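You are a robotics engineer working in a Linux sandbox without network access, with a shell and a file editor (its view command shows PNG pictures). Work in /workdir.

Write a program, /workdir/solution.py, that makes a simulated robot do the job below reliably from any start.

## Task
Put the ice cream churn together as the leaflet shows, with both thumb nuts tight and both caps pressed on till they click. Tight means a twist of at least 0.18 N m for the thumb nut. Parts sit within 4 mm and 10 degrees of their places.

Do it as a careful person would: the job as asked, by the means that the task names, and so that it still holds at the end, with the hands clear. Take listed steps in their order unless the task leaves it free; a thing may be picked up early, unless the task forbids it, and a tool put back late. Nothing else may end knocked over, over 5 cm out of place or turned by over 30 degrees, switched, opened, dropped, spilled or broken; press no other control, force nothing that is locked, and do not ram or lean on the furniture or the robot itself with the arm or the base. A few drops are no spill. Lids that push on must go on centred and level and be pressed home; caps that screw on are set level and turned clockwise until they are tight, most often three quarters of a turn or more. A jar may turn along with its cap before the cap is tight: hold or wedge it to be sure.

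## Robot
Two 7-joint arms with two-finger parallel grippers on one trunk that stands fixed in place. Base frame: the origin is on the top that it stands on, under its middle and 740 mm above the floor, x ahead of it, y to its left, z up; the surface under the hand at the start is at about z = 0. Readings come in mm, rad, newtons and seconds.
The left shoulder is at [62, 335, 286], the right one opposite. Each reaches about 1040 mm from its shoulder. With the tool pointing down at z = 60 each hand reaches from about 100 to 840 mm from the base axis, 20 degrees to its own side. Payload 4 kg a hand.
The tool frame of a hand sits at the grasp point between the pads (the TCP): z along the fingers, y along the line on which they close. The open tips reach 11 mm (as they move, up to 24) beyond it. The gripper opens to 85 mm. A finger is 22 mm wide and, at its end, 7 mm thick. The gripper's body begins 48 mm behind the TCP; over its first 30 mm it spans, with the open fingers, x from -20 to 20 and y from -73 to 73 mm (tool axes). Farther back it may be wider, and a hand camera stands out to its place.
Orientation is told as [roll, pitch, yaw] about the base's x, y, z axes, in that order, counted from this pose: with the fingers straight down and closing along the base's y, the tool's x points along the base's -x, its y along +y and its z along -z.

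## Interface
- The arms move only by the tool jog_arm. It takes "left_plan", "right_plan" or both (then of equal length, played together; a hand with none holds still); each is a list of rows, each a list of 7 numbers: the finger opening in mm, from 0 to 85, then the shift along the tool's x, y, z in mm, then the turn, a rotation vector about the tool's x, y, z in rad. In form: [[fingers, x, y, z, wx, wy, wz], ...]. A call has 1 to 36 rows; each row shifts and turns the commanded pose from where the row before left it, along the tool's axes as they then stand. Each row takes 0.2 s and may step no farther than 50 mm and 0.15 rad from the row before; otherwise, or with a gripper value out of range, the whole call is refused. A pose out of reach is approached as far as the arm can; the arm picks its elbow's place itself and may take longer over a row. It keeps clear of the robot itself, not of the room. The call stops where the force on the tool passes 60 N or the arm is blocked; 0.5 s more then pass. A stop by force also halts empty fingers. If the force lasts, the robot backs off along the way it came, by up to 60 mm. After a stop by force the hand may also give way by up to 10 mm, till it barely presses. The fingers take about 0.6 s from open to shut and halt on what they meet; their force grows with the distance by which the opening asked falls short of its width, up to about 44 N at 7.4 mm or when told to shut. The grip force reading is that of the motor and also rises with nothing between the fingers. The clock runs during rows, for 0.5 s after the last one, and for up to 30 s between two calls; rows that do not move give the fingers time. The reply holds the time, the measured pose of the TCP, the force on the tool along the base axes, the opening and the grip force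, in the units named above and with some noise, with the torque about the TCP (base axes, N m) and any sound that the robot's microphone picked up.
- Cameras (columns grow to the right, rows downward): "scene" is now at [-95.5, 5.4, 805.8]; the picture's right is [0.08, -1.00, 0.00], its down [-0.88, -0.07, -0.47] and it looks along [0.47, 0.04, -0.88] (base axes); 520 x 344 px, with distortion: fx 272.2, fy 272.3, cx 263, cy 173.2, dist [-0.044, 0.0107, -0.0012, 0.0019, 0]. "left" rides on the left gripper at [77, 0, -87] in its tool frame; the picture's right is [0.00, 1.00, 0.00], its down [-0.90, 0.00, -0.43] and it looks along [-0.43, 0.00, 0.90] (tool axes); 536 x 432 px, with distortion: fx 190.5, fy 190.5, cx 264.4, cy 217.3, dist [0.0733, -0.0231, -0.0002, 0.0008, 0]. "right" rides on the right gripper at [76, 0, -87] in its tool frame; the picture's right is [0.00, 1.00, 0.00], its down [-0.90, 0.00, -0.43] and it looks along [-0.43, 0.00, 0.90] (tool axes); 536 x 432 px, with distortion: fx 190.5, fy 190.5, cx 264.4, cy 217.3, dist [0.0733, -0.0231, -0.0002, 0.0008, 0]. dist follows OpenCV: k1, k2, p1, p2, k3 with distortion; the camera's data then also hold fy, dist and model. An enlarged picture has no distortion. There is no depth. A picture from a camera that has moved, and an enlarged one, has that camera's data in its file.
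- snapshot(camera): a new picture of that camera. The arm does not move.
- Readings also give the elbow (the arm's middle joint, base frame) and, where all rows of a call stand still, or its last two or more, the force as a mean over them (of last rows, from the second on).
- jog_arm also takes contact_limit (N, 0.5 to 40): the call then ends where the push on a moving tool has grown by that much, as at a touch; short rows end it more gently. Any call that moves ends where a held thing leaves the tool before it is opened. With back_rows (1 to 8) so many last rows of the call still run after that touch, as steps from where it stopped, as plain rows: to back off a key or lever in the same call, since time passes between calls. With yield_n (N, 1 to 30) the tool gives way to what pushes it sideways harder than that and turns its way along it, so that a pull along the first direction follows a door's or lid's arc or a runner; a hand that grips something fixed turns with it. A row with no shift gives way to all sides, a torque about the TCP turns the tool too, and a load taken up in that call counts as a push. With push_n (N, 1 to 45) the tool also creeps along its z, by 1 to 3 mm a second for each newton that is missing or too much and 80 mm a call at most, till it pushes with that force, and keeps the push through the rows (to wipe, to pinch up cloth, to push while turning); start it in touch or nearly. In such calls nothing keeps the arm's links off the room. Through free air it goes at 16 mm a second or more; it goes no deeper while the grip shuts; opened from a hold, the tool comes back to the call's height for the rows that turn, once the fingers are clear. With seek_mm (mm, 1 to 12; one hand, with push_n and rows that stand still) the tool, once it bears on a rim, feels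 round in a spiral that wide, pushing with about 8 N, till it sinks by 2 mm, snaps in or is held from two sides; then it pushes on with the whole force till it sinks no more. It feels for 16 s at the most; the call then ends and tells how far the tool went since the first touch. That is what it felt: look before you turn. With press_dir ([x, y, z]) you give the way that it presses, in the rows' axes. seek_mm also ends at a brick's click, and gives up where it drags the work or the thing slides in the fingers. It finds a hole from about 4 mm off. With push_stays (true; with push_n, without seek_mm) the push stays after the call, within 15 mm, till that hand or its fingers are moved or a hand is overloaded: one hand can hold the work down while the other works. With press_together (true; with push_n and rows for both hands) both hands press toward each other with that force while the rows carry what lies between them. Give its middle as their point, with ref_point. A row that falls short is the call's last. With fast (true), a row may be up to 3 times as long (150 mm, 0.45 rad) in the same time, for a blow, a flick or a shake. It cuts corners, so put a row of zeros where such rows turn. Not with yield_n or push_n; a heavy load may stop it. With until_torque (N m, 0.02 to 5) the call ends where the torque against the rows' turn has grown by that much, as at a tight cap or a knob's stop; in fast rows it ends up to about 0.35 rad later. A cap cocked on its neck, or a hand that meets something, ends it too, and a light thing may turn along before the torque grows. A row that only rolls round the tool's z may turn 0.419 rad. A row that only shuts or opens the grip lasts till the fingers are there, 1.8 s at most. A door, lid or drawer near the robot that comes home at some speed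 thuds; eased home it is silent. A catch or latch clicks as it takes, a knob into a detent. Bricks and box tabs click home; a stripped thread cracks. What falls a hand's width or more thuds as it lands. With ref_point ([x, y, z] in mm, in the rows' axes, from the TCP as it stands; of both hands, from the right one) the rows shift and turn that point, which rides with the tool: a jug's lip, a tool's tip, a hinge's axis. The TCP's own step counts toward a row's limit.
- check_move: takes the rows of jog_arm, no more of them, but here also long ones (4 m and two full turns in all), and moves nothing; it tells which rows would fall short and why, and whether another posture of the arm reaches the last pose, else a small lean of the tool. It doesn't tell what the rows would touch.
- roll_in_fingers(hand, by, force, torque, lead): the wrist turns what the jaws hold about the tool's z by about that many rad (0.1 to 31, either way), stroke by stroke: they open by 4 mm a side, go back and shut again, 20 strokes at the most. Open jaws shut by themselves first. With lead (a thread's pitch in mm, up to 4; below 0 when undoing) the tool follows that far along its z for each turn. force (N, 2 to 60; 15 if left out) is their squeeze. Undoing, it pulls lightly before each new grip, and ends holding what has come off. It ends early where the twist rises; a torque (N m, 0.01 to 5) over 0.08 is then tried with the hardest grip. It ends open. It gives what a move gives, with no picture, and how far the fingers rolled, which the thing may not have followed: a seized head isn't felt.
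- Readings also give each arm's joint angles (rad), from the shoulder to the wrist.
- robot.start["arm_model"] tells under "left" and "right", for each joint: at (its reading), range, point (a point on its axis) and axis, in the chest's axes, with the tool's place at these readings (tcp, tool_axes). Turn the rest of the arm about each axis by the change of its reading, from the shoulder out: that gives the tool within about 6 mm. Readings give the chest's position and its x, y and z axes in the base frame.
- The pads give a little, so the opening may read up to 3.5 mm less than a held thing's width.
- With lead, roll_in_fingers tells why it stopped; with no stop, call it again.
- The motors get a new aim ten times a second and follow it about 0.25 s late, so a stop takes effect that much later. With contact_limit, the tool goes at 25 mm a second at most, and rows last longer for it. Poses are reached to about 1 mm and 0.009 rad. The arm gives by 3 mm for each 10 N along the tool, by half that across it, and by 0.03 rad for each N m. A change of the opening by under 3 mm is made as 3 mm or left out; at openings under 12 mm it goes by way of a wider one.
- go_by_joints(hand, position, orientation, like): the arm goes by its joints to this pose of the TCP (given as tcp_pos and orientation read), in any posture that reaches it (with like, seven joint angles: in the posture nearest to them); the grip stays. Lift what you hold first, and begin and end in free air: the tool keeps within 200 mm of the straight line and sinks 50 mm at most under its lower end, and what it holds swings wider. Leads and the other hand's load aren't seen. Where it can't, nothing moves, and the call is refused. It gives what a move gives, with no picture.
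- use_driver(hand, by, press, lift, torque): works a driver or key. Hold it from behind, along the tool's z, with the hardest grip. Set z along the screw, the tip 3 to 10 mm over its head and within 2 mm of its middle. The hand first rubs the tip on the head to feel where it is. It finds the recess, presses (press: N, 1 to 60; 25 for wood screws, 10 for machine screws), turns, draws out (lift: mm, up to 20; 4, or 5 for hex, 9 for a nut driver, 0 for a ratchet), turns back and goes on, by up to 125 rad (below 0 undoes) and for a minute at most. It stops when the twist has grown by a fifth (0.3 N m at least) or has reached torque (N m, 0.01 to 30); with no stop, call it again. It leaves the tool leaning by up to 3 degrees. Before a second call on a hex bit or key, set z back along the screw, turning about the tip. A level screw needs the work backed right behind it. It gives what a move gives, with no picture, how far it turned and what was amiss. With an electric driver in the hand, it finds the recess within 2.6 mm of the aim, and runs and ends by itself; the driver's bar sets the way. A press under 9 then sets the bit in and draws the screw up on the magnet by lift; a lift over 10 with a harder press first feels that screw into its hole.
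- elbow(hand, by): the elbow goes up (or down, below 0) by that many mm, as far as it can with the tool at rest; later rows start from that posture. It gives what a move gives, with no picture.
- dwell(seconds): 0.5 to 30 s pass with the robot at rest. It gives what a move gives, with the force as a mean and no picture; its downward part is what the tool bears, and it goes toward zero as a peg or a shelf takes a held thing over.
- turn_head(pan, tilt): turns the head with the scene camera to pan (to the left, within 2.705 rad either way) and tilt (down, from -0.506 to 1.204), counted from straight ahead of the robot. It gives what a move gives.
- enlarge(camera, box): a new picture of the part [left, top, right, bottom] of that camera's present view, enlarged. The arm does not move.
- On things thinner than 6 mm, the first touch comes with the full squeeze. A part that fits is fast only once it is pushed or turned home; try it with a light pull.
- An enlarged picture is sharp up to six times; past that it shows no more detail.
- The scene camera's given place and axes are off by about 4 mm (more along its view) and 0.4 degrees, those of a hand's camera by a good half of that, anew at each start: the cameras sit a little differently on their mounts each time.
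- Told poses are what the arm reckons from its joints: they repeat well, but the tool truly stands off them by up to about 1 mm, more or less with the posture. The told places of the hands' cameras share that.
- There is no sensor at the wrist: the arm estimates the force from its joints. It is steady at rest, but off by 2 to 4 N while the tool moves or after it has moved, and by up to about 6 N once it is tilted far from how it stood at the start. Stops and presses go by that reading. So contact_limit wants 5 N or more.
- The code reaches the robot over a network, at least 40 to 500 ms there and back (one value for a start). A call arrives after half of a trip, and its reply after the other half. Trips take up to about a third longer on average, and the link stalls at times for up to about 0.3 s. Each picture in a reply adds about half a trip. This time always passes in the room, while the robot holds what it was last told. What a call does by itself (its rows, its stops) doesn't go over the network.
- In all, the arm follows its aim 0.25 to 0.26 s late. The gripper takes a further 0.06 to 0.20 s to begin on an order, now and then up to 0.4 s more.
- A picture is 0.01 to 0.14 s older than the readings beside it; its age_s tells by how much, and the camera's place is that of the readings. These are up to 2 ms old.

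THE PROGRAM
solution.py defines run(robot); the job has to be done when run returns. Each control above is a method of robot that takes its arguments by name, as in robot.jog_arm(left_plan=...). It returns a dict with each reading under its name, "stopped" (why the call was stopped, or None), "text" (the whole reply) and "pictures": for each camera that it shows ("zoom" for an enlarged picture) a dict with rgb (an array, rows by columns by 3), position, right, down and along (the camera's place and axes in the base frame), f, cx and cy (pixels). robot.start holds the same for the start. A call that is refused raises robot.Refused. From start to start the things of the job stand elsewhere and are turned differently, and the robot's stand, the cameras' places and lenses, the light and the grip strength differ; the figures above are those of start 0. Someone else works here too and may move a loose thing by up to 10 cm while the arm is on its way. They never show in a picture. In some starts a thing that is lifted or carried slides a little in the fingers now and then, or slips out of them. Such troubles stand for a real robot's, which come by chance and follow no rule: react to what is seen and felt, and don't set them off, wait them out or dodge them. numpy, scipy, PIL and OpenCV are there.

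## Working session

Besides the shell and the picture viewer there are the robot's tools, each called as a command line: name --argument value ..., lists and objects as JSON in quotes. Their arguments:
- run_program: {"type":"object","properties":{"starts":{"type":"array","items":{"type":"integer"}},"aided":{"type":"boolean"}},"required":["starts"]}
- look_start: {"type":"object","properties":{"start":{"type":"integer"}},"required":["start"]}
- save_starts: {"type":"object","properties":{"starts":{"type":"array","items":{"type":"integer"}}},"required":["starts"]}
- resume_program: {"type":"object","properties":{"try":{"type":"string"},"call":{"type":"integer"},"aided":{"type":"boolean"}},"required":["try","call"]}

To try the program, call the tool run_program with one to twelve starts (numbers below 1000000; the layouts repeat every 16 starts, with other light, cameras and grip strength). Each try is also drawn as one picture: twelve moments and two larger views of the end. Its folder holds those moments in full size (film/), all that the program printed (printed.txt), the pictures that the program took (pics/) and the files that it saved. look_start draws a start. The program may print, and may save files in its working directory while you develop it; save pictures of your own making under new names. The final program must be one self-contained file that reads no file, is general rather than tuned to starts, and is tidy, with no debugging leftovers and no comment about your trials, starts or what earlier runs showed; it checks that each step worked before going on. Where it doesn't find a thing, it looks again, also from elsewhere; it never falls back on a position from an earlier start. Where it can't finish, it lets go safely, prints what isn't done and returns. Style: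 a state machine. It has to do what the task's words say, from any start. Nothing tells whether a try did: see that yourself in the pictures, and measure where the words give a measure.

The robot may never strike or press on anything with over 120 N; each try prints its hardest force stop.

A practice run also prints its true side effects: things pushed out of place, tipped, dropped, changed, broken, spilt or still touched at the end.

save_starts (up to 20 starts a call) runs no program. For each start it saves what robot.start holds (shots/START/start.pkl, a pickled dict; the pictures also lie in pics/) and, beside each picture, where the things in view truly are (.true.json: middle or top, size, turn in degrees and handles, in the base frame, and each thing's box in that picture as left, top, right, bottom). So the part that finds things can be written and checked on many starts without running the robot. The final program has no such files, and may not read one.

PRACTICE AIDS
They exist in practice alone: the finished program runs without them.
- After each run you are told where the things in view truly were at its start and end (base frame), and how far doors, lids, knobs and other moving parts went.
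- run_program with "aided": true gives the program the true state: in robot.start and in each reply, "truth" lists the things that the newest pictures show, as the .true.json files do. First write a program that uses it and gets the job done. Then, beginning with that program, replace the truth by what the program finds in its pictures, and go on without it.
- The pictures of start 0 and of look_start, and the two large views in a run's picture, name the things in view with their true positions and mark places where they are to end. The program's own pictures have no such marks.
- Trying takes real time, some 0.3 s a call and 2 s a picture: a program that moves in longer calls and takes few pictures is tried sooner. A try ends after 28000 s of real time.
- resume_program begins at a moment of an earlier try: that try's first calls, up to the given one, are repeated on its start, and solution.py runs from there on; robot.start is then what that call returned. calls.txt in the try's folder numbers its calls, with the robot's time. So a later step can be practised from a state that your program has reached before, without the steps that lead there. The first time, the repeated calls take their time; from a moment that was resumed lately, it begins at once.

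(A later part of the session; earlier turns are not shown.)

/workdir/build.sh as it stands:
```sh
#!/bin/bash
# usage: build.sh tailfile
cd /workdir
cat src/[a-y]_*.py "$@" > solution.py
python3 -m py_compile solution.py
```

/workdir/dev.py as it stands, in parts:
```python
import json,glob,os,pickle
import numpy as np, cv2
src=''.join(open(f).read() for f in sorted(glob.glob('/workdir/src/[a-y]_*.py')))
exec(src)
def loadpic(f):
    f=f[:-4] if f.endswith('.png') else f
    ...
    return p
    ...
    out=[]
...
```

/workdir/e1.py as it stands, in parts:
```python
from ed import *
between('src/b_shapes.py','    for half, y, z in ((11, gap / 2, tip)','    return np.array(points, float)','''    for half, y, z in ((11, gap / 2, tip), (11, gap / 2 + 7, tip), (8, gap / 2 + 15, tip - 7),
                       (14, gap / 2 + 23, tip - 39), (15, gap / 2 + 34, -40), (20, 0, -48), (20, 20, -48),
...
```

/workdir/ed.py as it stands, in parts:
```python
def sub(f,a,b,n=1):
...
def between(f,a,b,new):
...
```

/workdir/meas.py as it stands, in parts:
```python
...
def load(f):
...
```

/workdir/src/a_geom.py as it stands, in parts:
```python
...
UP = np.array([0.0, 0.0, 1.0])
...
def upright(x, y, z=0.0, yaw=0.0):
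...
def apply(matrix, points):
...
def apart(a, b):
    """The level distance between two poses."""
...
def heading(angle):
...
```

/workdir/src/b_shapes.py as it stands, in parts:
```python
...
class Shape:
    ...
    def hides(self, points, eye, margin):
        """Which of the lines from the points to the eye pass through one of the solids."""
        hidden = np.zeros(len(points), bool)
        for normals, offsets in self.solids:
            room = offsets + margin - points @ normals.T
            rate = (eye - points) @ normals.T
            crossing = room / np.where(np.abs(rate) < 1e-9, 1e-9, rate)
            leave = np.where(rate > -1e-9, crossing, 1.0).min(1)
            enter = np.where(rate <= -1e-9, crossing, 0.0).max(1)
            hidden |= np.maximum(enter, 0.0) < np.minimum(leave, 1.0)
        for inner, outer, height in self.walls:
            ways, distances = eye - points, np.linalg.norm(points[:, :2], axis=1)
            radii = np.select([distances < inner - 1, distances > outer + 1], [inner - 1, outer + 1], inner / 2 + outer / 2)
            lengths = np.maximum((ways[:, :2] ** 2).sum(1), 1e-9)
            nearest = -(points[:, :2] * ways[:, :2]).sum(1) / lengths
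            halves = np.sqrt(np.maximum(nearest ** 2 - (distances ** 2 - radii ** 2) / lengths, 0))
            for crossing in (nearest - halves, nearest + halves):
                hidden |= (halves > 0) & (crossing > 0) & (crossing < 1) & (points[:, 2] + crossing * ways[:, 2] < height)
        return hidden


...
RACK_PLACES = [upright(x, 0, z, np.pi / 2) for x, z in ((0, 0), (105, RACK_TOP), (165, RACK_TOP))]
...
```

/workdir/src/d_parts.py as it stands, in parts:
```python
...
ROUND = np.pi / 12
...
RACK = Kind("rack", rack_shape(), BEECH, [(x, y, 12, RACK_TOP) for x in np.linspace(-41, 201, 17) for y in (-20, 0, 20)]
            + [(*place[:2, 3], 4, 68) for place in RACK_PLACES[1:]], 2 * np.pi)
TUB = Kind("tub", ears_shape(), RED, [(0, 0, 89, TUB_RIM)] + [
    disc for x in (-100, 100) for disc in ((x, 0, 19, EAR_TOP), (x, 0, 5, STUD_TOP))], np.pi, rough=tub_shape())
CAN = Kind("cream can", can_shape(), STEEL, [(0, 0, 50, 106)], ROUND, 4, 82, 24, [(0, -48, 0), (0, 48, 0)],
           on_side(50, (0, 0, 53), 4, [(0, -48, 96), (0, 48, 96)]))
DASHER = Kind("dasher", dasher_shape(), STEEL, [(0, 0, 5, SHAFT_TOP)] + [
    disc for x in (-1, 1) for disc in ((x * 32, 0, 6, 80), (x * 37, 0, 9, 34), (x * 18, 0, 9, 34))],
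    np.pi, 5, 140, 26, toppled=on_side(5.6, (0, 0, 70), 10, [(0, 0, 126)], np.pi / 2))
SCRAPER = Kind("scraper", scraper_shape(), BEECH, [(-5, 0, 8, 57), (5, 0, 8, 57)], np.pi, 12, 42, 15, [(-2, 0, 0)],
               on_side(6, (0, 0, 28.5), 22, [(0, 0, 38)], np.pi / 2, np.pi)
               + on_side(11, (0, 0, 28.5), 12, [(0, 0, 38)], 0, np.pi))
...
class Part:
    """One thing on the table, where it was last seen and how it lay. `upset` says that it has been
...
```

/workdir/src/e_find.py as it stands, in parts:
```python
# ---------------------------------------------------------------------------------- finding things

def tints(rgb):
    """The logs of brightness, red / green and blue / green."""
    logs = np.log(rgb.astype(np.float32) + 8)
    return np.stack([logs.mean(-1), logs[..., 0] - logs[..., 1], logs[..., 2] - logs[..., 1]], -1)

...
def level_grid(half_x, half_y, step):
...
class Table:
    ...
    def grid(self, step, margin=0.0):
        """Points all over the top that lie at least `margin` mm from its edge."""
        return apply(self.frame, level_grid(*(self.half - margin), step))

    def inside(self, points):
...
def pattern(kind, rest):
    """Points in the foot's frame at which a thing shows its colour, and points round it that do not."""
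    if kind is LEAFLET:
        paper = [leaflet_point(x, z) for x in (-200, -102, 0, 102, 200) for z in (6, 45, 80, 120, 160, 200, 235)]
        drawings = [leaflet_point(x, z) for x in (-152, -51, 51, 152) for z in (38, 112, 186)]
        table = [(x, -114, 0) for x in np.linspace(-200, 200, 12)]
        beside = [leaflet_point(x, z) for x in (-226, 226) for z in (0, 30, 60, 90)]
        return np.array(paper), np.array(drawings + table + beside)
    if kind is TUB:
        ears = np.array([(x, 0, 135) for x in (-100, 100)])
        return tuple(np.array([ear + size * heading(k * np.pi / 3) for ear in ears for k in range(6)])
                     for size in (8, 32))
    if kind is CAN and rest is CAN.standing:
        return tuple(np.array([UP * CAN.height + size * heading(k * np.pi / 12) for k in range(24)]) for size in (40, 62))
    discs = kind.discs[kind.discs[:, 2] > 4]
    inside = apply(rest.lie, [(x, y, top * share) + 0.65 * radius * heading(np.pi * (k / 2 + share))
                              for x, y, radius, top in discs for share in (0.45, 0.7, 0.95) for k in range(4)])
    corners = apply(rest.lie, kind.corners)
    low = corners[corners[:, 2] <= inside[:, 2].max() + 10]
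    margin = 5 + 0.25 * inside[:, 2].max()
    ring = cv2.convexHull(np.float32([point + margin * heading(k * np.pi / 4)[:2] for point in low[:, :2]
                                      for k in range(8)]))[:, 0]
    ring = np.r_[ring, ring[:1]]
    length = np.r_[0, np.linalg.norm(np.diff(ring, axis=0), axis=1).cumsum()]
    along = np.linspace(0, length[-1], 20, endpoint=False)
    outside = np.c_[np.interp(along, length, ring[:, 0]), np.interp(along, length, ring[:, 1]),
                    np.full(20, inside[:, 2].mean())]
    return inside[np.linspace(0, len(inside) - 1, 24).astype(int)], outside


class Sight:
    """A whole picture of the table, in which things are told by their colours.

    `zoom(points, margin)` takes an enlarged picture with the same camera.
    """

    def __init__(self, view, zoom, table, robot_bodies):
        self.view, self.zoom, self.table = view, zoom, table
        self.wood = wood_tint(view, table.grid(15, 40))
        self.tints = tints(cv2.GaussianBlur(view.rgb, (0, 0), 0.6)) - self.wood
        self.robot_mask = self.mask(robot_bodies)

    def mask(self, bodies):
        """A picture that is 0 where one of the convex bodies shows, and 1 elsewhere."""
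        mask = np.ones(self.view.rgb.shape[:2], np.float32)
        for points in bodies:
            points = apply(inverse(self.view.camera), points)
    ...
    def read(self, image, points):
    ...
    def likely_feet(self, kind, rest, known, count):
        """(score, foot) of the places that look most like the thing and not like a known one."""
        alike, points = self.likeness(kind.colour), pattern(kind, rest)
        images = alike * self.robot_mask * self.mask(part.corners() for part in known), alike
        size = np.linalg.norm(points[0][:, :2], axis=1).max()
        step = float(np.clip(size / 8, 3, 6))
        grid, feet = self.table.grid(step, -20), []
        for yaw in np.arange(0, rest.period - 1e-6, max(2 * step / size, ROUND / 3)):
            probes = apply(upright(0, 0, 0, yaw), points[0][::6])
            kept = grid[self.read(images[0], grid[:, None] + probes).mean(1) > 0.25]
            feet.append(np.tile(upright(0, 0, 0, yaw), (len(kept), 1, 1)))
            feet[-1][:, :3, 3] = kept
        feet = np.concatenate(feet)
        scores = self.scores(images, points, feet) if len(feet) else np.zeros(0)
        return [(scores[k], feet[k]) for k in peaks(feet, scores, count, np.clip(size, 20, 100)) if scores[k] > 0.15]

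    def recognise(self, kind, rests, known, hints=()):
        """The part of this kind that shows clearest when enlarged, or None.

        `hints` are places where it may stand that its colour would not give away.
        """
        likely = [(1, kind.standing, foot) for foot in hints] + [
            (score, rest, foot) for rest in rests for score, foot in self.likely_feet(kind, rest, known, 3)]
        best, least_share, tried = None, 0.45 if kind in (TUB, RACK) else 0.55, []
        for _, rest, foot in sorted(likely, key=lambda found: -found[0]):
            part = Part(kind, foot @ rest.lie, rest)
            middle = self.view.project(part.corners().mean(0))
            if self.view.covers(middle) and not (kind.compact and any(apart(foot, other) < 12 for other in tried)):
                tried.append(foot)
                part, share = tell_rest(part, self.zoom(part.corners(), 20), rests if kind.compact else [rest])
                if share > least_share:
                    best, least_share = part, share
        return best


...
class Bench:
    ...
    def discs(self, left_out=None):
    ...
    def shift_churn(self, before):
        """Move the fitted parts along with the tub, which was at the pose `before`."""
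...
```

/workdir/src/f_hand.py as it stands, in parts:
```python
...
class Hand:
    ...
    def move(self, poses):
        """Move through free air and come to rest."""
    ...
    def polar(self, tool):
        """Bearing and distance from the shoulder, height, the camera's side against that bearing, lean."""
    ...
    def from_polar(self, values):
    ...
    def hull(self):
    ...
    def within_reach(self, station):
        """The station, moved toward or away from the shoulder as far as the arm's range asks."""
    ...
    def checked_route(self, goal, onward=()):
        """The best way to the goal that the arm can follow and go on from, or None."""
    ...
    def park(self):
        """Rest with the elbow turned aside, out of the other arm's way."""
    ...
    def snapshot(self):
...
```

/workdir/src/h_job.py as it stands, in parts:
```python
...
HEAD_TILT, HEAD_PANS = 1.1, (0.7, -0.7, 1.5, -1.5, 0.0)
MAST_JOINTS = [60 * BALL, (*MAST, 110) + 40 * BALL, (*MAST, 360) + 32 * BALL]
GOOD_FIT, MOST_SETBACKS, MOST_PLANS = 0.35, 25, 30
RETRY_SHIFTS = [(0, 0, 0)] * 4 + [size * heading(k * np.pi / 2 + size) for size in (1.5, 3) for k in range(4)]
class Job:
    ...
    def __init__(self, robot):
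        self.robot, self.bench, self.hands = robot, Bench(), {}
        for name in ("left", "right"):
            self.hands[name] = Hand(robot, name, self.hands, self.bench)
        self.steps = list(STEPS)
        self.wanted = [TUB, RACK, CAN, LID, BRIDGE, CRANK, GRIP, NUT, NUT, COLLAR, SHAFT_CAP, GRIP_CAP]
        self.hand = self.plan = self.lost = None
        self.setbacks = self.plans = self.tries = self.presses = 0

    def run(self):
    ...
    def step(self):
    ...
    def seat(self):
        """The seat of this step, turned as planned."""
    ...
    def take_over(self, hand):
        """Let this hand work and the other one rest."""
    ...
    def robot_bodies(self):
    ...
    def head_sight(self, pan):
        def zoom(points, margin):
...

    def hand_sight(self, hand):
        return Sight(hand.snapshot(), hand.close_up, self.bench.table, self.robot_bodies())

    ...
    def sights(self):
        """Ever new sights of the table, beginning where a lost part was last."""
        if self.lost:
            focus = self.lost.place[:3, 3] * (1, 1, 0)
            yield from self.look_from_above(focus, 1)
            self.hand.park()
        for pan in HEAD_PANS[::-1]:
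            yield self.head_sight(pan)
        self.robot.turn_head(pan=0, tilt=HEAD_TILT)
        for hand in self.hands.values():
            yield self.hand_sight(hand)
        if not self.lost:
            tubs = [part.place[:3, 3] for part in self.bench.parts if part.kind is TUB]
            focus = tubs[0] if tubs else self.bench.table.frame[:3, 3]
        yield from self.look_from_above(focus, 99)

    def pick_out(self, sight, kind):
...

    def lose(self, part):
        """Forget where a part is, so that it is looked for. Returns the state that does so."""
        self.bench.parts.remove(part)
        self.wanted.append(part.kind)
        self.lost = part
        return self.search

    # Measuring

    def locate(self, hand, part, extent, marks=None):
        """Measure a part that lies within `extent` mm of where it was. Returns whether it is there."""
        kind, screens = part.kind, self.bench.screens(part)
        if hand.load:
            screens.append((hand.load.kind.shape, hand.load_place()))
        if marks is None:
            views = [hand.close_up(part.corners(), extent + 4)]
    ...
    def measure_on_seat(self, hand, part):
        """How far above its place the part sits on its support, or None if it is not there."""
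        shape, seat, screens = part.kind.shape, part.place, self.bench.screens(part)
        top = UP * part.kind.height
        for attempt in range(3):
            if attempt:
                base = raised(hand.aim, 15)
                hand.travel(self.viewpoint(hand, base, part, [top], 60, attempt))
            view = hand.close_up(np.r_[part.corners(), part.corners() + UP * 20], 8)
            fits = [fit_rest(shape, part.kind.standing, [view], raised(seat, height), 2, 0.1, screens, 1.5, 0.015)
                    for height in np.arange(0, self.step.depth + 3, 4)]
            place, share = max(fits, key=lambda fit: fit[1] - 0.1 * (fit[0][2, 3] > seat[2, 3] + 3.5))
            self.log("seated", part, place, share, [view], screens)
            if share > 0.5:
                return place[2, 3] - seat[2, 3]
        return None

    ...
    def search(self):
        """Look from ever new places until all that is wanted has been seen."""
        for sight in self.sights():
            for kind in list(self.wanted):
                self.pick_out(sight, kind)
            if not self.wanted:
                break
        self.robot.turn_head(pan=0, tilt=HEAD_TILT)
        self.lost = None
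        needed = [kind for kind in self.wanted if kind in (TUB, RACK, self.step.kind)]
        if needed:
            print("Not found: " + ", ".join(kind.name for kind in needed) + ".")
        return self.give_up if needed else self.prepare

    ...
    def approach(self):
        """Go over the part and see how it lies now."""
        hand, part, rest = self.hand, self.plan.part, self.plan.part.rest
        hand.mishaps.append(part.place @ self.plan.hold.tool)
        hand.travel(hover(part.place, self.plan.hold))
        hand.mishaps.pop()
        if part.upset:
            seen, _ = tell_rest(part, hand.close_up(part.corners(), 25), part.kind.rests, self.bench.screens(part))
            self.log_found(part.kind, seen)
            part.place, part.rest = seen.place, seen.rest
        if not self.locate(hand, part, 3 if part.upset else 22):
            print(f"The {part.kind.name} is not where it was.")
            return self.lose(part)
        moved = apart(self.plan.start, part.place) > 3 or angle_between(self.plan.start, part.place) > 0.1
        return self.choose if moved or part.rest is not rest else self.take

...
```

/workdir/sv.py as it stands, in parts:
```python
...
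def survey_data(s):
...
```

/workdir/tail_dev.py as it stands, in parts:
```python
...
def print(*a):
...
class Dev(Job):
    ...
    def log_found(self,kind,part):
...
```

```bash
cd /workdir && cat ed.py && python3 - <<'EOF'
from ed import *
sub('src/h_job.py','GOOD_FIT, MOST_SETBACKS, MOST_PLANS = 0.35, 25, 30','GOOD_FIT, MOST_SETBACKS, MOST_PLANS, NEARBY = 0.28, 25, 30, 300.0')
sub('src/e_find.py','0.45 if kind in (TUB, RACK) else 0.55','0.44 if kind in (TUB, RACK) else 0.5')
sub('src/h_job.py','''            if share > 0.5:
                return place[2, 3] - seat[2, 3]''','''            if share > 0.42:
                return place[2, 3] - seat[2, 3]''')
sub('src/h_job.py','''        if share > 0.5:
            tub.place''','''        if share > 0.45:
            tub.place''')
EOF
cat lint.py | head -30; cat runs/036*/log.txt 2>/dev/null | head -60; ls runs | tail -3
```

```text
def sub(f,a,b,n=1):
    f='/workdir/'+f
    s=open(f).read()
    assert a in s,(f,a)
    open(f,'w').write(s.replace(a,b) if n==0 else s.replace(a,b,n))
def between(f,a,b,new):
    f='/workdir/'+f
    s=open(f).read(); i=s.index(a); j=s.index(b,i+1) if b else len(s)
    open(f,'w').write(s[:i]+new+s[j:])
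import ast,sys,builtins,symtable,re
src=open('/workdir/solution.py').read(); tree=ast.parse(src)
top=symtable.symtable(src,'s','exec'); defined={s.get_name() for s in top.get_symbols() if s.is_assigned() or s.is_imported() or s.is_namespace()}|set(dir(builtins))
used=set()
def walk(t):
    for s in t.get_symbols():
        if s.is_referenced() and (s.is_global() or t is top):
            used.add(s.get_name())
            if s.get_name() not in defined and not (t is top and s.is_local()): print('undefined',s.get_name(),'in',t.get_name())
    for c in t.get_children(): walk(c)
walk(top)
attrs={n.attr for n in ast.walk(tree) if isinstance(n,ast.Attribute) and isinstance(n.ctx,ast.Load)}
made={n.attr for n in ast.walk(tree) if isinstance(n,ast.Attribute) and isinstance(n.ctx,ast.Store)}|{n.name for c in ast.walk(tree) if isinstance(c,ast.ClassDef) for n in c.body if isinstance(n,ast.FunctionDef)}
own={n.attr for n in ast.walk(tree) if isinstance(n,ast.Attribute) and isinstance(n.value,ast.Name) and n.value.id in('self','hand','part','kind','plan','hold','rest','step','bench','sight','view','table')}
print('unknown attrs',sorted(own-made)); print('unused attrs',sorted(a for a in made-attrs if not a.startswith('__')))
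print('unused globals',sorted(s.get_name() for s in top.get_symbols() if (s.is_assigned() or s.is_imported()) and s.get_name() not in used))
print('long lines',[i+1 for i,l in enumerate(src.split('\n')) if len(l)>120][:20],'lines',src.count('\n'))
found tub rest 0 [238.1 139.4   0. ] 128 | true-mine [ 2.9 -5.4  0. ] yaw -52.0 tilt 0 z [0.0, 162.0] call 23
found rack rest 0 [  78.1 -148.     0. ] -45  call 26
found lid rest 0 [ 296.  -197.2    0. ] 14 | true-mine [ 1.  -3.8  0.5] yaw -50.0 tilt 0 z [0.0, 25.0] call 32
found bridge rest 0 [559.1 447.    0. ] 41 | true-mine [ -4.1 -11.    0. ] yaw 41.0 tilt 0 z [0.0, 10.0] call 35
found crank arm rest 0 [581.5 244.9   0. ] -164 | true-mine [-3.2 -8.1  0. ] yaw -164.0 tilt 0 z [0.0, 74.0] call 37
found crank grip rest 0 [581.1 377.6   0. ] 0 | true-mine [ -4.1 -10.6   0. ] yaw -104.0 tilt 0 z [0.0, 50.0] call 40
found thumb nut rest 0 [672.6 163.3   0. ] 0 | true-mine [-4.6 -7.3  0. ] yaw -114.0 tilt 0 z [0.0, 16.0] call 43
found thumb nut rest 0 [476.5 171.8   0. ] 0 | true-mine [-1.5 -7.8  0. ] yaw -171.0 tilt 0 z [0.0, 16.0] call 46
found collar rest 0 [492.6  75.    0. ] 0 | true-mine [-1.6 -6.   0. ] yaw 101.0 tilt 0 z [0.0, 8.0] call 49
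found grip cap rest 0 [295.1 259.3   0. ] 0  call 77
found cream can rest 0 [388.5 -96.4   0. ] 14 | true-mine [ 1.5 -1.6  0. ] yaw -22.0 tilt 0 z [0.0, 106.0] call 90
found shaft cap rest 0 [379.   51.9   0. ] 0 | true-mine [ 1.  -2.9  0. ] yaw -81.0 tilt 0 z [0.0, 18.0] call 109
    posture 121 left [-0.25 -0.11 -0.94  1.97 -0.1   1.24  0.94]
    posture 125 left [-0.63 -0.23 -1.16  1.97 -0.23  1.27 -0.36]
    posture 129 left [-1.04 -0.61 -1.09  1.97 -0.54  1.5  -1.28]
calibrated left [-5.6   1.02 -0.    1.05 -0.01  0.57 -0.    0.   -0.  ] [-5.6   0.99  0.01  0.24 -0.53  0.52 -0.    0.   -0.  ] 0.8939211
    posture 139 right [ 0.79  0.61 -0.96  0.9   0.52  1.83  1.88]
calibrated right [ 0.15  0.03  0.    1.74  0.16  2.1  -0.    0.    0.  ] [ 0.16 -0.04  0.    0.56 -0.81  2.05 -0.01  0.01  0.  ] 0.86296767
PLAN cream can right effort 1.5 rest 0 polar [  0.75 386.56 106.48   0.29   0.  ] spot None call 156 t 155.6
[0] locate cream can 0.84 at [390.5 -97.6   0. ] 59.3 moved [-0.1 -2.3  0. ] [-0.  0. -0.] | true-mine [-0.5 -0.4 -0. ] yaw -22.0 tilt 0 z [0.0, 106.0]
[1] locate cream can 0.17 at [393.2 -98.8   0. ] 59.3 moved [ 0.4 -3.  -0. ] [-0.  0. -0.] | true-mine [43.8 43.8 -0. ] yaw -22.0 tilt 0 z [0.0, 106.0]
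Setback: the cream can is no longer where it was.
    posture 174 right [-0.18  0.4   0.95  1.16 -0.33  1.74  0.3 ]
found cream can rest 1 [-369.9 -117.5   50. ] 109 | true-mine [823.9  12.3   3. ] yaw -22.0 tilt 0 z [0.0, 106.0] call 199
PLAN cream can left effort 8.7 rest 1 polar [ -2.46 538.94  57.7   -1.92  -0.87] spot (0, array([-271.39,  -30.95]), array([ -2.39, 523.26, 105.17,   0.82,   0.7 ])) call 200 t 198.4
PLAN cream can left effort 8.5 rest 1 polar [ -2.52 630.    57.7    1.27   0.87] spot (0, array([-271.39,  -30.95]), array([ -2.35, 450.15, 105.17,  -1.32,  -0.7 ])) call 201 t 202.9
PLAN cream can left effort 8.5 rest 1 polar [ -2.46 538.94  57.7    1.22   0.87] spot (0, array([-271.39,  -30.95]), array([ -2.33, 542.72, 105.17,  -1.6 ,  -0.7 ])) call 201 t 202.9
PLAN cream can left effort 8.7 rest 1 polar [ -2.52 630.    57.7   -1.87  -0.87] spot (0, array([-271.39,  -30.95]), array([ -2.27, 450.9 , 105.17,   0.96,   0.7 ])) call 201 t 202.9
PLAN cream can right effort 10.4 rest 1 polar [  2.48 533.73  60.37  -0.58  -0.52] spot (0, array([-271.39,  -30.95]), array([  2.41, 402.53, 101.99,  -1.36,   1.05])) call 201 t 202.9
PLAN cream can left effort 11.8 rest 1 polar [ -2.46 538.94  57.7   -1.92  -0.87] spot (0, array([-271.39,  -30.95]), array([ -2.35, 538.89, 105.17,   1.3 ,   0.7 ])) call 205 t 217.1
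PLAN cream can left effort 11.6 rest 1 polar [ -2.46 539.45  59.18   1.22   0.7 ] spot (0, array([-271.39,  -30.95]), array([ -2.37, 531.56, 103.7 ,  -2.08,  -0.87])) call 209 t 227.5
PLAN cream can left effort 11.7 rest 1 polar [ -2.51 630.43  59.18   1.27   0.7 ] spot (0, array([-271.39,  -30.95]), array([ -2.3 , 446.56, 103.7 ,  -1.89,  -0.87])) call 209 t 227.5
PLAN cream can left effort 11.8 rest 1 polar [ -2.52 630.    57.7   -1.87  -0.87] spot (0, array([-271.39,  -30.95]), array([ -2.32, 446.77, 105.17,   1.54,   0.7 ])) call 209 t 227.5
PLAN cream can right effort 13.7 rest 1 polar [  2.48 533.73  60.37  -0.58  -0.52] spot (0, array([-218.11,  -83.74]), array([  2.42, 327.62, 101.99,  -1.37,   1.05])) call 209 t 227.5
PLAN cream can left effort 14.9 rest 1 polar [ -2.47 538.53  55.99   1.22   1.05] spot (0, array([-271.39,  -30.95]), array([ -2.24, 458.91, 106.37,   0.93,  -0.52])) call 213 t 241.1
PLAN cream can left effort 14.7 rest 1 polar [ -2.46 538.94  57.7   -1.92  -0.87] spot (0, array([-218.11,  -83.74]), array([ -2.23, 536.13, 105.17,   0.92,   0.7 ])) call 217 t 251.5
PLAN cream can left effort 14.7 rest 1 polar [ -2.52 630.    57.7    1.27   0.87] spot (0, array([-218.11,  -83.74]), array([ -2.21, 461.38, 105.17,  -1.19,  -0.7 ])) call 217 t 251.5
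PLAN cream can left effort 14.9 rest 1 polar [ -2.51 630.43  59.18  -1.87  -0.7 ] spot (0, array([-218.11,  -83.74]), array([ -2.13, 456.86, 103.7 ,   1.08,   0.87])) call 217 t 251.5
PLAN cream can left effort 7.4 rest 1 polar [ -2.45 542.15  61.98   1.21  -0.  ] spot (1, array([-255.01,  -81.35]), array([ -2.34, 432.27,  61.98,   1.08,  -0.  ])) call 217 t 251.5
    ? left hand would fall short: row 21, 22, 23, 24, 25, 26, 27, 28, 29, 30, 31, 32, 33, 34, 35, 36 (row 21: the arm would meet the robot's body; short by 47.0 mm and 0.052 rad; another posture of the arm reaches the last pose)
    ? left hand would fall short: row 22, 23, 24, 25, 26, 27, 28, 29, 30, 31, 32, 33, 34, 35, 36 (row 22: the arm would meet the robot's body; short by 86.0 mm and 0.105 rad; another posture of the arm reaches the last pose)
    ? left hand would fall short: row 22, 23, 24, 25, 26, 27, 28, 29, 30, 31, 32, 33, 34, 35, 36 (row 22: the arm would meet the robot's body; short by 30.0 mm and 0.035 rad; another posture of the arm reaches the last pose)
    ? left hand would fall short: row 21, 22, 23, 24, 25, 26, 27, 28, 29, 30, 31, 32, 33, 34, 35, 36 (row 21: the arm would meet the robot's body; short by 47.0 mm and 0.052 rad; another posture of the arm reaches the last pose)
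PLAN cream can right effort 7.5 rest 1 polar [  2.48 528.73  61.98  -0.59   0.  ] spot (1, array([-255.01,  -81.35]), array([  2.27, 469.33,  61.98,  -0.39,   0.  ])) call 221 t 251.5
    ? right hand would fall short: row 21, 22, 23, 24, 25, 26, 27, 28, 29, 30, 31, 32 (row 21: the arm would meet the robot's body; short by 48.0 mm and 0.07 rad; another posture of the arm reaches the last pose)
    ? right hand would fall short: row 21, 22, 23, 24, 25, 26, 27, 28, 29, 30, 31, 32, 33, 34, 35, 36 (row 21: the arm would meet the robot's body; short by 24.0 mm and 0.035 rad; another posture of the arm reaches the last pose)
    ? right hand would fall short: row 21, 22, 23, 24, 25, 26, 27, 28, 29, 30, 31, 32 (row 21: the arm would meet the robot's body; short by 48.0 mm and 0.07 rad; another posture of the arm reaches the last pose)
    ? right hand would fall short: row 21, 22, 23, 24, 25, 26, 27, 28, 29, 30, 31, 32, 33, 34, 35, 36 (row 21: the arm would meet the robot's body; short by 24.0 mm and 0.035 rad; another posture of the arm reaches the last pose)
PLAN cream can right effort 7.4 rest 1 polar [  2.62 587.31  61.98  -0.72   0.  ] spot (1, array([-228.51,    0.2 ]), array([  2.53, 416.71,  61.98,   1.24,   0.  ])) call 229 t 272.2
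    ? right hand would fall short: row 19, 20, 21, 22, 23, 24, 25, 26, 27, 28, 29, 30, 31, 32, 33, 34, 35, 36 (row 19: the arm would meet the robot's body; short by 35.0 mm and 0.052 rad; another posture of the arm reaches the last pose)
    ? right hand would fall short: row 20, 21, 22, 23, 24, 25, 26, 27, 28, 29, 30, 31, 32, 33, 34, 35, 36 (row 20: the arm would meet the robot's body; short by 67.0 mm and 0.105 rad; another posture of the arm reaches the last pose)
    ? right hand would fall short: row 19, 20, 21, 22, 23, 24, 25, 26, 27, 28, 29, 30, 31, 32, 33, 34, 35, 36 (row 19: the arm would meet the robot's body; short by 35.0 mm and 0.052 rad; another posture of the arm reaches the last pose)
    ? right hand would fall short: row 20, 21, 22, 23, 24, 25, 26, 27, 28, 29, 30, 31, 32, 33, 34, 35, 36 (row 20: the arm would meet the robot's body; short by 67.0 mm and 0.105 rad; another posture of the arm reaches the last pose)
PLAN cream can left effort 8.0 rest 1 polar [ -2.45 542.15  61.98  -1.94   0.  ] spot (1, array([-228.51,    0.2 ]), array([ -2.41, 530.38,  61.98,  -0.1 ,   0.  ])) call 233 t 272.2
    ? left hand would fall short: row 19, 20, 21, 22, 23, 24, 25, 26, 27, 28, 29, 30, 31, 32, 33, 34, 35, 36 (row 19: the arm would meet the robot's body; short by 71.0 mm and 0.209 rad; another posture of the arm reaches the last pose)
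    ? left hand would fall short: row 19, 20, 21, 22, 23, 24, 25, 26, 27, 28, 29, 30, 31, 32, 33, 34, 35, 36 (row 19: the arm would meet the robot's body; short by 22.0 mm and 0.07 rad; another posture of the arm reaches the last pose)
    ? left hand would fall short: row 19, 20, 21, 22, 23, 24, 25, 26, 27, 28, 29, 30, 31, 32, 33, 34, 35, 36 (row 19: the arm would meet the robot's body; short by 71.0 mm and 0.209 rad; another posture of the arm reaches the last pose)
    ? left hand would fall short: row 19, 20, 21, 22, 23, 24, 25, 26, 27, 28, 29, 30, 31, 32, 33, 34, 35, 36 (row 19: the arm would meet the robot's body; short by 22.0 mm and 0.07 rad; another posture of the arm reaches the last pose)
PLAN cream can left effort 7.7 rest 1 polar [ -2.5  632.75  61.98   1.26  -0.  ] spot (1, array([-287.77,  -81.35]), array([ -2.44, 479.59,  61.98,   0.55,  -0.  ])) call 241 t 289.7
    ? left hand would fall short: row 22, 23, 24, 25, 26, 27, 28, 29, 30, 31, 32, 33, 34, 35, 36 (row 22: the arm would meet the robot's body; short by 45.0 mm and 0.052 rad; another posture of the arm reaches the last pose)
034_start37
035_start35
036_start19
```

```bash
cd /workdir && python3 - <<'EOF'
import json,glob,numpy as np
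for s in range(32,48):
    pts={}
    for f in glob.glob(f'shots/{s}/pics/*.true.json'):
        d=json.load(open(f))
        d=d if isinstance(d,list) else d.get('things',d)
        for t in d:
            c=t.get('centre',t.get('middle'))
            if c is not None: pts[(t['name'],round(c[0]),round(c[1]))]=c
    a=np.array([c for k,c in pts.items() if 'table' not in k[0]])
    print(s,len(a),a.min(0)[:2].round(),a.max(0)[:2].round())
print(pts.keys())
EOF
```

```text
Traceback (most recent call last):
  File "<stdin>", line 11, in <module>
ValueError: zero-size array to reduction operation minimum which has no identity
```

```bash
cd /workdir && ls shots shots/32 shots/32/pics; head -c 900 shots/32/pics/*scene.true.json; cat sv.py | head -50
```

```text
shots:
0
1
10
11
12
13
14
15
2
3
4
5
6
7
8
9
from dev import *
def survey_data(s):
    f=glob.glob(f'/workdir/runs/03[23]_start{s}/survey.pkl')[0]
    d=pickle.load(open(f,'rb'))
    ts=[]
    for t in d['truth']:
        if not any(o['name']==t['name'] and np.linalg.norm(np.subtract(o['centre'],t['centre']))<5 for o in ts): ts.append(t)
    d['things']=ts
    return dls: cannot access 'shots/32': No such file or directory
ls: cannot access 'shots/32/pics': No such file or directory
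head: cannot open 'shots/32/pics/*scene.true.json' for reading: No such file or directory
```

```bash
cd /workdir && python3 - <<'EOF'
from sv import *
for s in range(32,48):
    d=survey_data(s)
    a=np.array([t['centre'] for t in d['things'] if 'table' not in t['name']])
    print(s,len(a),a.min(0)[:2].round(),a.max(0)[:2].round())
print([t['name'] for t in d['things']])
EOF
```

```text
32 15 [  81. -269.] [688. 497.]
33 15 [  81. -269.] [695. 488.]
34 15 [  81. -269.] [775. 471.]
35 15 [  81. -269.] [668. 507.]
36 15 [  81. -269.] [741. 472.]
37 14 [ 165. -250.] [396. 558.]
38 14 [ -50. -200.] [368. 609.]
39 15 [  81. -269.] [781. 500.]
40 15 [  60. -707.] [487. 150.]
41 15 [ 117. -233.] [725. 488.]
42 15 [  11. -269.] [739. 502.]
43 15 [  81. -269.] [792. 514.]
44 15 [  81. -198.] [682. 524.]
45 15 [  81. -269.] [744. 499.]
46 15 [  81. -269.] [747. 497.]
47 15 [  81. -198.] [762. 514.]
['churn tub', 'cream can', 'dasher shaft', 'can lid', 'wooden scraper', 'wooden scraper', 'bridge bar', 'bearing collar', 'crank arm', 'crank grip', 'thumb nut', 'thumb nut', 'shaft cap', 'grip cap', 'leaflet']
```

```bash
cd /workdir && python3 - <<'EOF'
from ed import *
sub('src/e_find.py','''        """Points all over the top that lie at least `margin` mm from its edge."""
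        return apply(self.frame, level_grid(*(self.half - margin), step))
''','''        """Points on the top, but not behind the robot, that lie at least `margin` mm from its edge."""
        points = apply(self.frame, level_grid(*(self.half - margin), step))
        return points[points[:, 0] > BEHIND]
''')
sub('src/e_find.py','''# ---------------------------------------------------------------------------------- finding things

def tints''','''# ---------------------------------------------------------------------------------- finding things

BEHIND, NEARBY = -220.0, 300.0


def tints''')
sub('src/h_job.py','GOOD_FIT, MOST_SETBACKS, MOST_PLANS, NEARBY = 0.28, 25, 30, 300.0','GOOD_FIT, MOST_SETBACKS, MOST_PLANS = 0.28, 25, 30')
sub('src/e_find.py','''    `zoom(points, margin)` takes an enlarged picture with the same camera.
    """

    def __init__(self, view, zoom, table, robot_bodies):
        self.view, self.zoom, self.table = view, zoom, table
''','''    `zoom(points, margin)` takes an enlarged picture with the same camera. With a `focus`, things
    are sought only near that point.
    """

    def __init__(self, view, zoom, table, robot_bodies, focus=None):
        self.view, self.zoom, self.table, self.focus = view, zoom, table, focus
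''')
sub('src/e_find.py','''        grid, feet = self.table.grid(step, -20), []
''','''        grid, feet = self.table.grid(step, -20), []
        if self.focus is not None:
            grid = grid[np.linalg.norm(grid - self.focus, axis=1) < NEARBY]
''')
between('src/h_job.py','    def hand_sight(self, hand):','    # Measuring','''    def hand_sight(self, hand, focus=None):
        return Sight(hand.snapshot(), hand.close_up, self.bench.table, self.robot_bodies(), focus)

    def lookouts(self, focus):
        """Take a hand high over one point of the table after another, the nearest to the focus first."""
        points = sorted(self.bench.table.grid(150, 50), key=lambda point: np.linalg.norm(point - focus))
        for point in [focus] + [point for point in points if np.linalg.norm(point - focus) > 70]:
            ways = []
            for hand in self.hands.values():
                wished = np.r_[hand.polar(upright(*point))[:2] - (0, 60), 330, 0, 0]
                station = hand.within_reach(wished)
                effort = hand.effort([hand.from_polar(station)], hand.hull(), self.bench.discs())
                ways.append((effort + abs(station[1] - wished[1]) / 20 + 4 * (hand is not self.hand), hand, station))
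            effort, hand, station = min(ways, key=lambda way: way[0])
            if effort < 25:
                self.take_over(hand)
                route = hand.checked_route(hand.from_polar(station))
                if route:
                    hand.move(route)
                    yield hand

    def sights(self):
        """Ever new sights of the table, beginning where a lost part was last."""
        if self.lost:
            focus = self.lost.place[:3, 3] * (1, 1, 0)
            yield from (self.hand_sight(hand, focus) for hand in islice(self.lookouts(focus), 4))
            self.hand.park()
        yield from (self.head_sight(pan) for pan in HEAD_PANS[::-1])
        self.robot.turn_head(pan=0, tilt=HEAD_TILT)
        yield from (self.hand_sight(hand) for hand in self.hands.values())
        if not self.lost:
            tubs = [part.place[:3, 3] for part in self.bench.parts if part.kind is TUB]
            focus = tubs[0] if tubs else self.bench.table.frame[:3, 3]
        yield from (self.hand_sight(hand) for hand in self.lookouts(focus))

    def pick_out(self, sight, kind):
        """Note a wanted thing if the sight shows it, but not where it was twice sought in vain."""
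        lost = self.lost and self.lost.kind is kind
        hints = [place for part in self.bench.parts if part.kind is RACK and lost and kind in (DASHER, SCRAPER)
                 for place in (part.place @ RACK_PLACES)[slice(1) if kind is DASHER else slice(1, 3)]]
        missed = [part for part in self.missed if part.kind is kind]
        mirages = [part for part in missed if sum(apart(part.place, other.place) < 25 for other in missed) > 1]
        part = sight.recognise(kind, kind.rests if lost else [kind.standing], self.bench.parts + mirages, hints)
        self.log_found(kind, part)
        if part and not any(other.kind is kind and apart(other.place, part.place) < 20 for other in self.bench.parts):
            part.upset = bool(lost)
            self.wanted.remove(kind)
            self.bench.parts.append(part)
            if kind is RACK:
                self.bench.parts += [Part(kind, part.place @ place)
                                     for kind, place in zip((DASHER, SCRAPER, SCRAPER), RACK_PLACES)]
            if kind is TUB and lost:
                self.bench.shift_churn(self.lost.place)

    def lose(self, part):
        """Forget where a part is, so that it is looked for. Returns the state that does so."""
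        self.bench.parts.remove(part)
        self.wanted.append(part.kind)
        self.lost = part
        return self.search

''')
sub('src/h_job.py','''        self.hand = self.plan = self.lost = None
''','''        self.hand = self.plan = self.lost = None
        self.missed = []
''')
sub('src/h_job.py','''            print(f"The {part.kind.name} is not where it was.")
            return self.lose(part)''','''            print(f"The {part.kind.name} is not where it was.")
            self.missed.append(part)
            return self.lose(part)''')
sub('src/h_job.py','''        self.robot.turn_head(pan=0, tilt=HEAD_TILT)
        self.lost = None
        needed = [kind for kind in self.wanted if kind in (TUB, RACK, self.step.kind)]
        if needed:
''','''        self.robot.turn_head(pan=0, tilt=HEAD_TILT)
        needed = [kind for kind in self.wanted if kind in (TUB, RACK, self.step.kind)]
        if needed and self.missed:
            self.missed = []
            return self.search
        self.lost = None
        if needed:
''')
EOF
./build.sh tail_dev.py && python3 lint.py
```

```text
unknown attrs ['records']
unused attrs []
unused globals ['run', 'true_place']
long lines [210, 215, 856, 2101, 2103, 2113, 2114, 2116, 2120, 2123, 2126, 2148] lines 2155
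```

```bash
cd /workdir && python3 - <<'EOF'
from ed import *
sub('src/h_job.py','''            if not self.wanted:
                break
''','''            if not self.wanted or self.lost and self.lost.kind not in self.wanted:
                break
''')
sub('src/b_shapes.py' if False else 'src/a_geom.py','''            radii = np.select([distances < inner - 1, distances > outer + 1], [inner - 1, outer + 1], inner / 2 + outer / 2)
''','''            radii = np.select([distances < inner - 1, distances > outer + 1], [inner - 1, outer + 1],
                              (inner + outer) / 2)
''') if 'radii = np.select' in open('src/a_geom.py').read() else sub('src/b_shapes.py','''            radii = np.select([distances < inner - 1, distances > outer + 1], [inner - 1, outer + 1], inner / 2 + outer / 2)
''','''            radii = np.select([distances < inner - 1, distances > outer + 1], [inner - 1, outer + 1],
                              (inner + outer) / 2)
''')
sub('src/b_shapes.py','''                hidden |= (halves > 0) & (crossing > 0) & (crossing < 1) & (points[:, 2] + crossing * ways[:, 2] < height)
''','''                below_rim = points[:, 2] + crossing * ways[:, 2] < height
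                hidden |= (halves > 0) & (crossing > 0) & (crossing < 1) & below_rim
''')
sub('src/e_find.py','''        return tuple(np.array([UP * CAN.height + size * heading(k * np.pi / 12) for k in range(24)]) for size in (40, 62))
''','''        return tuple(np.array([UP * CAN.height + size * heading(k * ROUND) for k in range(24)]) for size in (40, 62))
''')
EOF
./build.sh tail_dev.py && python3 lint.py
```

```text
unknown attrs ['records']
unused attrs []
unused globals ['run', 'true_place']
long lines [2103, 2105, 2115, 2116, 2118, 2122, 2125, 2128, 2150] lines 2157
```

run_program --starts '[19]' --aided true

```text
start 19: the program ran to its end; ended at 753 s after 736 calls; force stops 0; side effects: none; picture: runs/037_start19/film.png
truly, at the start (base frame, mm): churn tub middle [241.0, 134.0, 81.0], turned -52.0 degrees; cream can middle [390.0, -98.0, 53.0], turned -22.0 degrees; dasher shaft middle [81.0, -152.0, 83.0], turned 45.0 degrees; can lid middle [297.0, -201.0, 13.0], turned -50.0 degrees; wooden scraper middle [198.0, -269.0, 51.0], turned 45.0 degrees; wooden scraper middle [156.0, -226.0, 51.0], turned 45.0 degrees; bridge bar middle [555.0, 436.0, 5.0], turned 41.0 degrees; bearing collar middle [491.0, 69.0, 4.0], turned 101.0 degrees; crank arm middle [548.0, 228.0, 37.0], turned -164.0 degrees; crank grip middle [577.0, 367.0, 25.0], turned -104.0 degrees; thumb nut middle [475.0, 164.0, 8.0], turned -171.0 degrees; thumb nut middle [668.0, 156.0, 8.0], turned -114.0 degrees; shaft cap middle [380.0, 49.0, 9.0], turned -81.0 degrees; grip cap middle [298.0, 259.0, 8.0], turned -68.0 degrees; leaflet middle [417.0, 507.0, 133.0], turned 43.0 degrees
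truly, at the end (base frame, mm): churn tub middle [241.0, 134.0, 81.0], turned -52.0 degrees; cream can middle [240.0, 134.0, 65.0], turned 45.0 degrees; dasher shaft middle [240.0, 134.0, 99.0], turned 127.0 degrees; can lid middle [297.0, -201.0, 13.0], turned -50.0 degrees; wooden scraper middle [259.0, 109.0, 79.0], turned -53.0 degrees; wooden scraper middle [221.0, 160.0, 79.0], turned -53.0 degrees; bridge bar middle [555.0, 436.0, 5.0], turned 41.0 degrees; bearing collar middle [491.0, 69.0, 4.0], turned 101.0 degrees; crank arm middle [548.0, 228.0, 37.0], turned -164.0 degrees; crank grip middle [577.0, 367.0, 25.0], turned -104.0 degrees; thumb nut middle [475.0, 164.0, 8.0], turned -171.0 degrees; thumb nut middle [668.0, 156.0, 8.0], turned -114.0 degrees; shaft cap middle [380.0, 49.0, 9.0], turned -81.0 degrees; grip cap middle [298.0, 259.0, 8.0], turned -68.0 degrees; leaflet middle [417.0, 507.0, 133.0], turned 43.0 degrees
The scraper sits too high.
The scraper is not where it was.
No hand can take the scraper.
Not done: scraper, lid, bridge, collar, thumb nut, thumb nut, crank arm, shaft cap, crank grip, grip cap.
```

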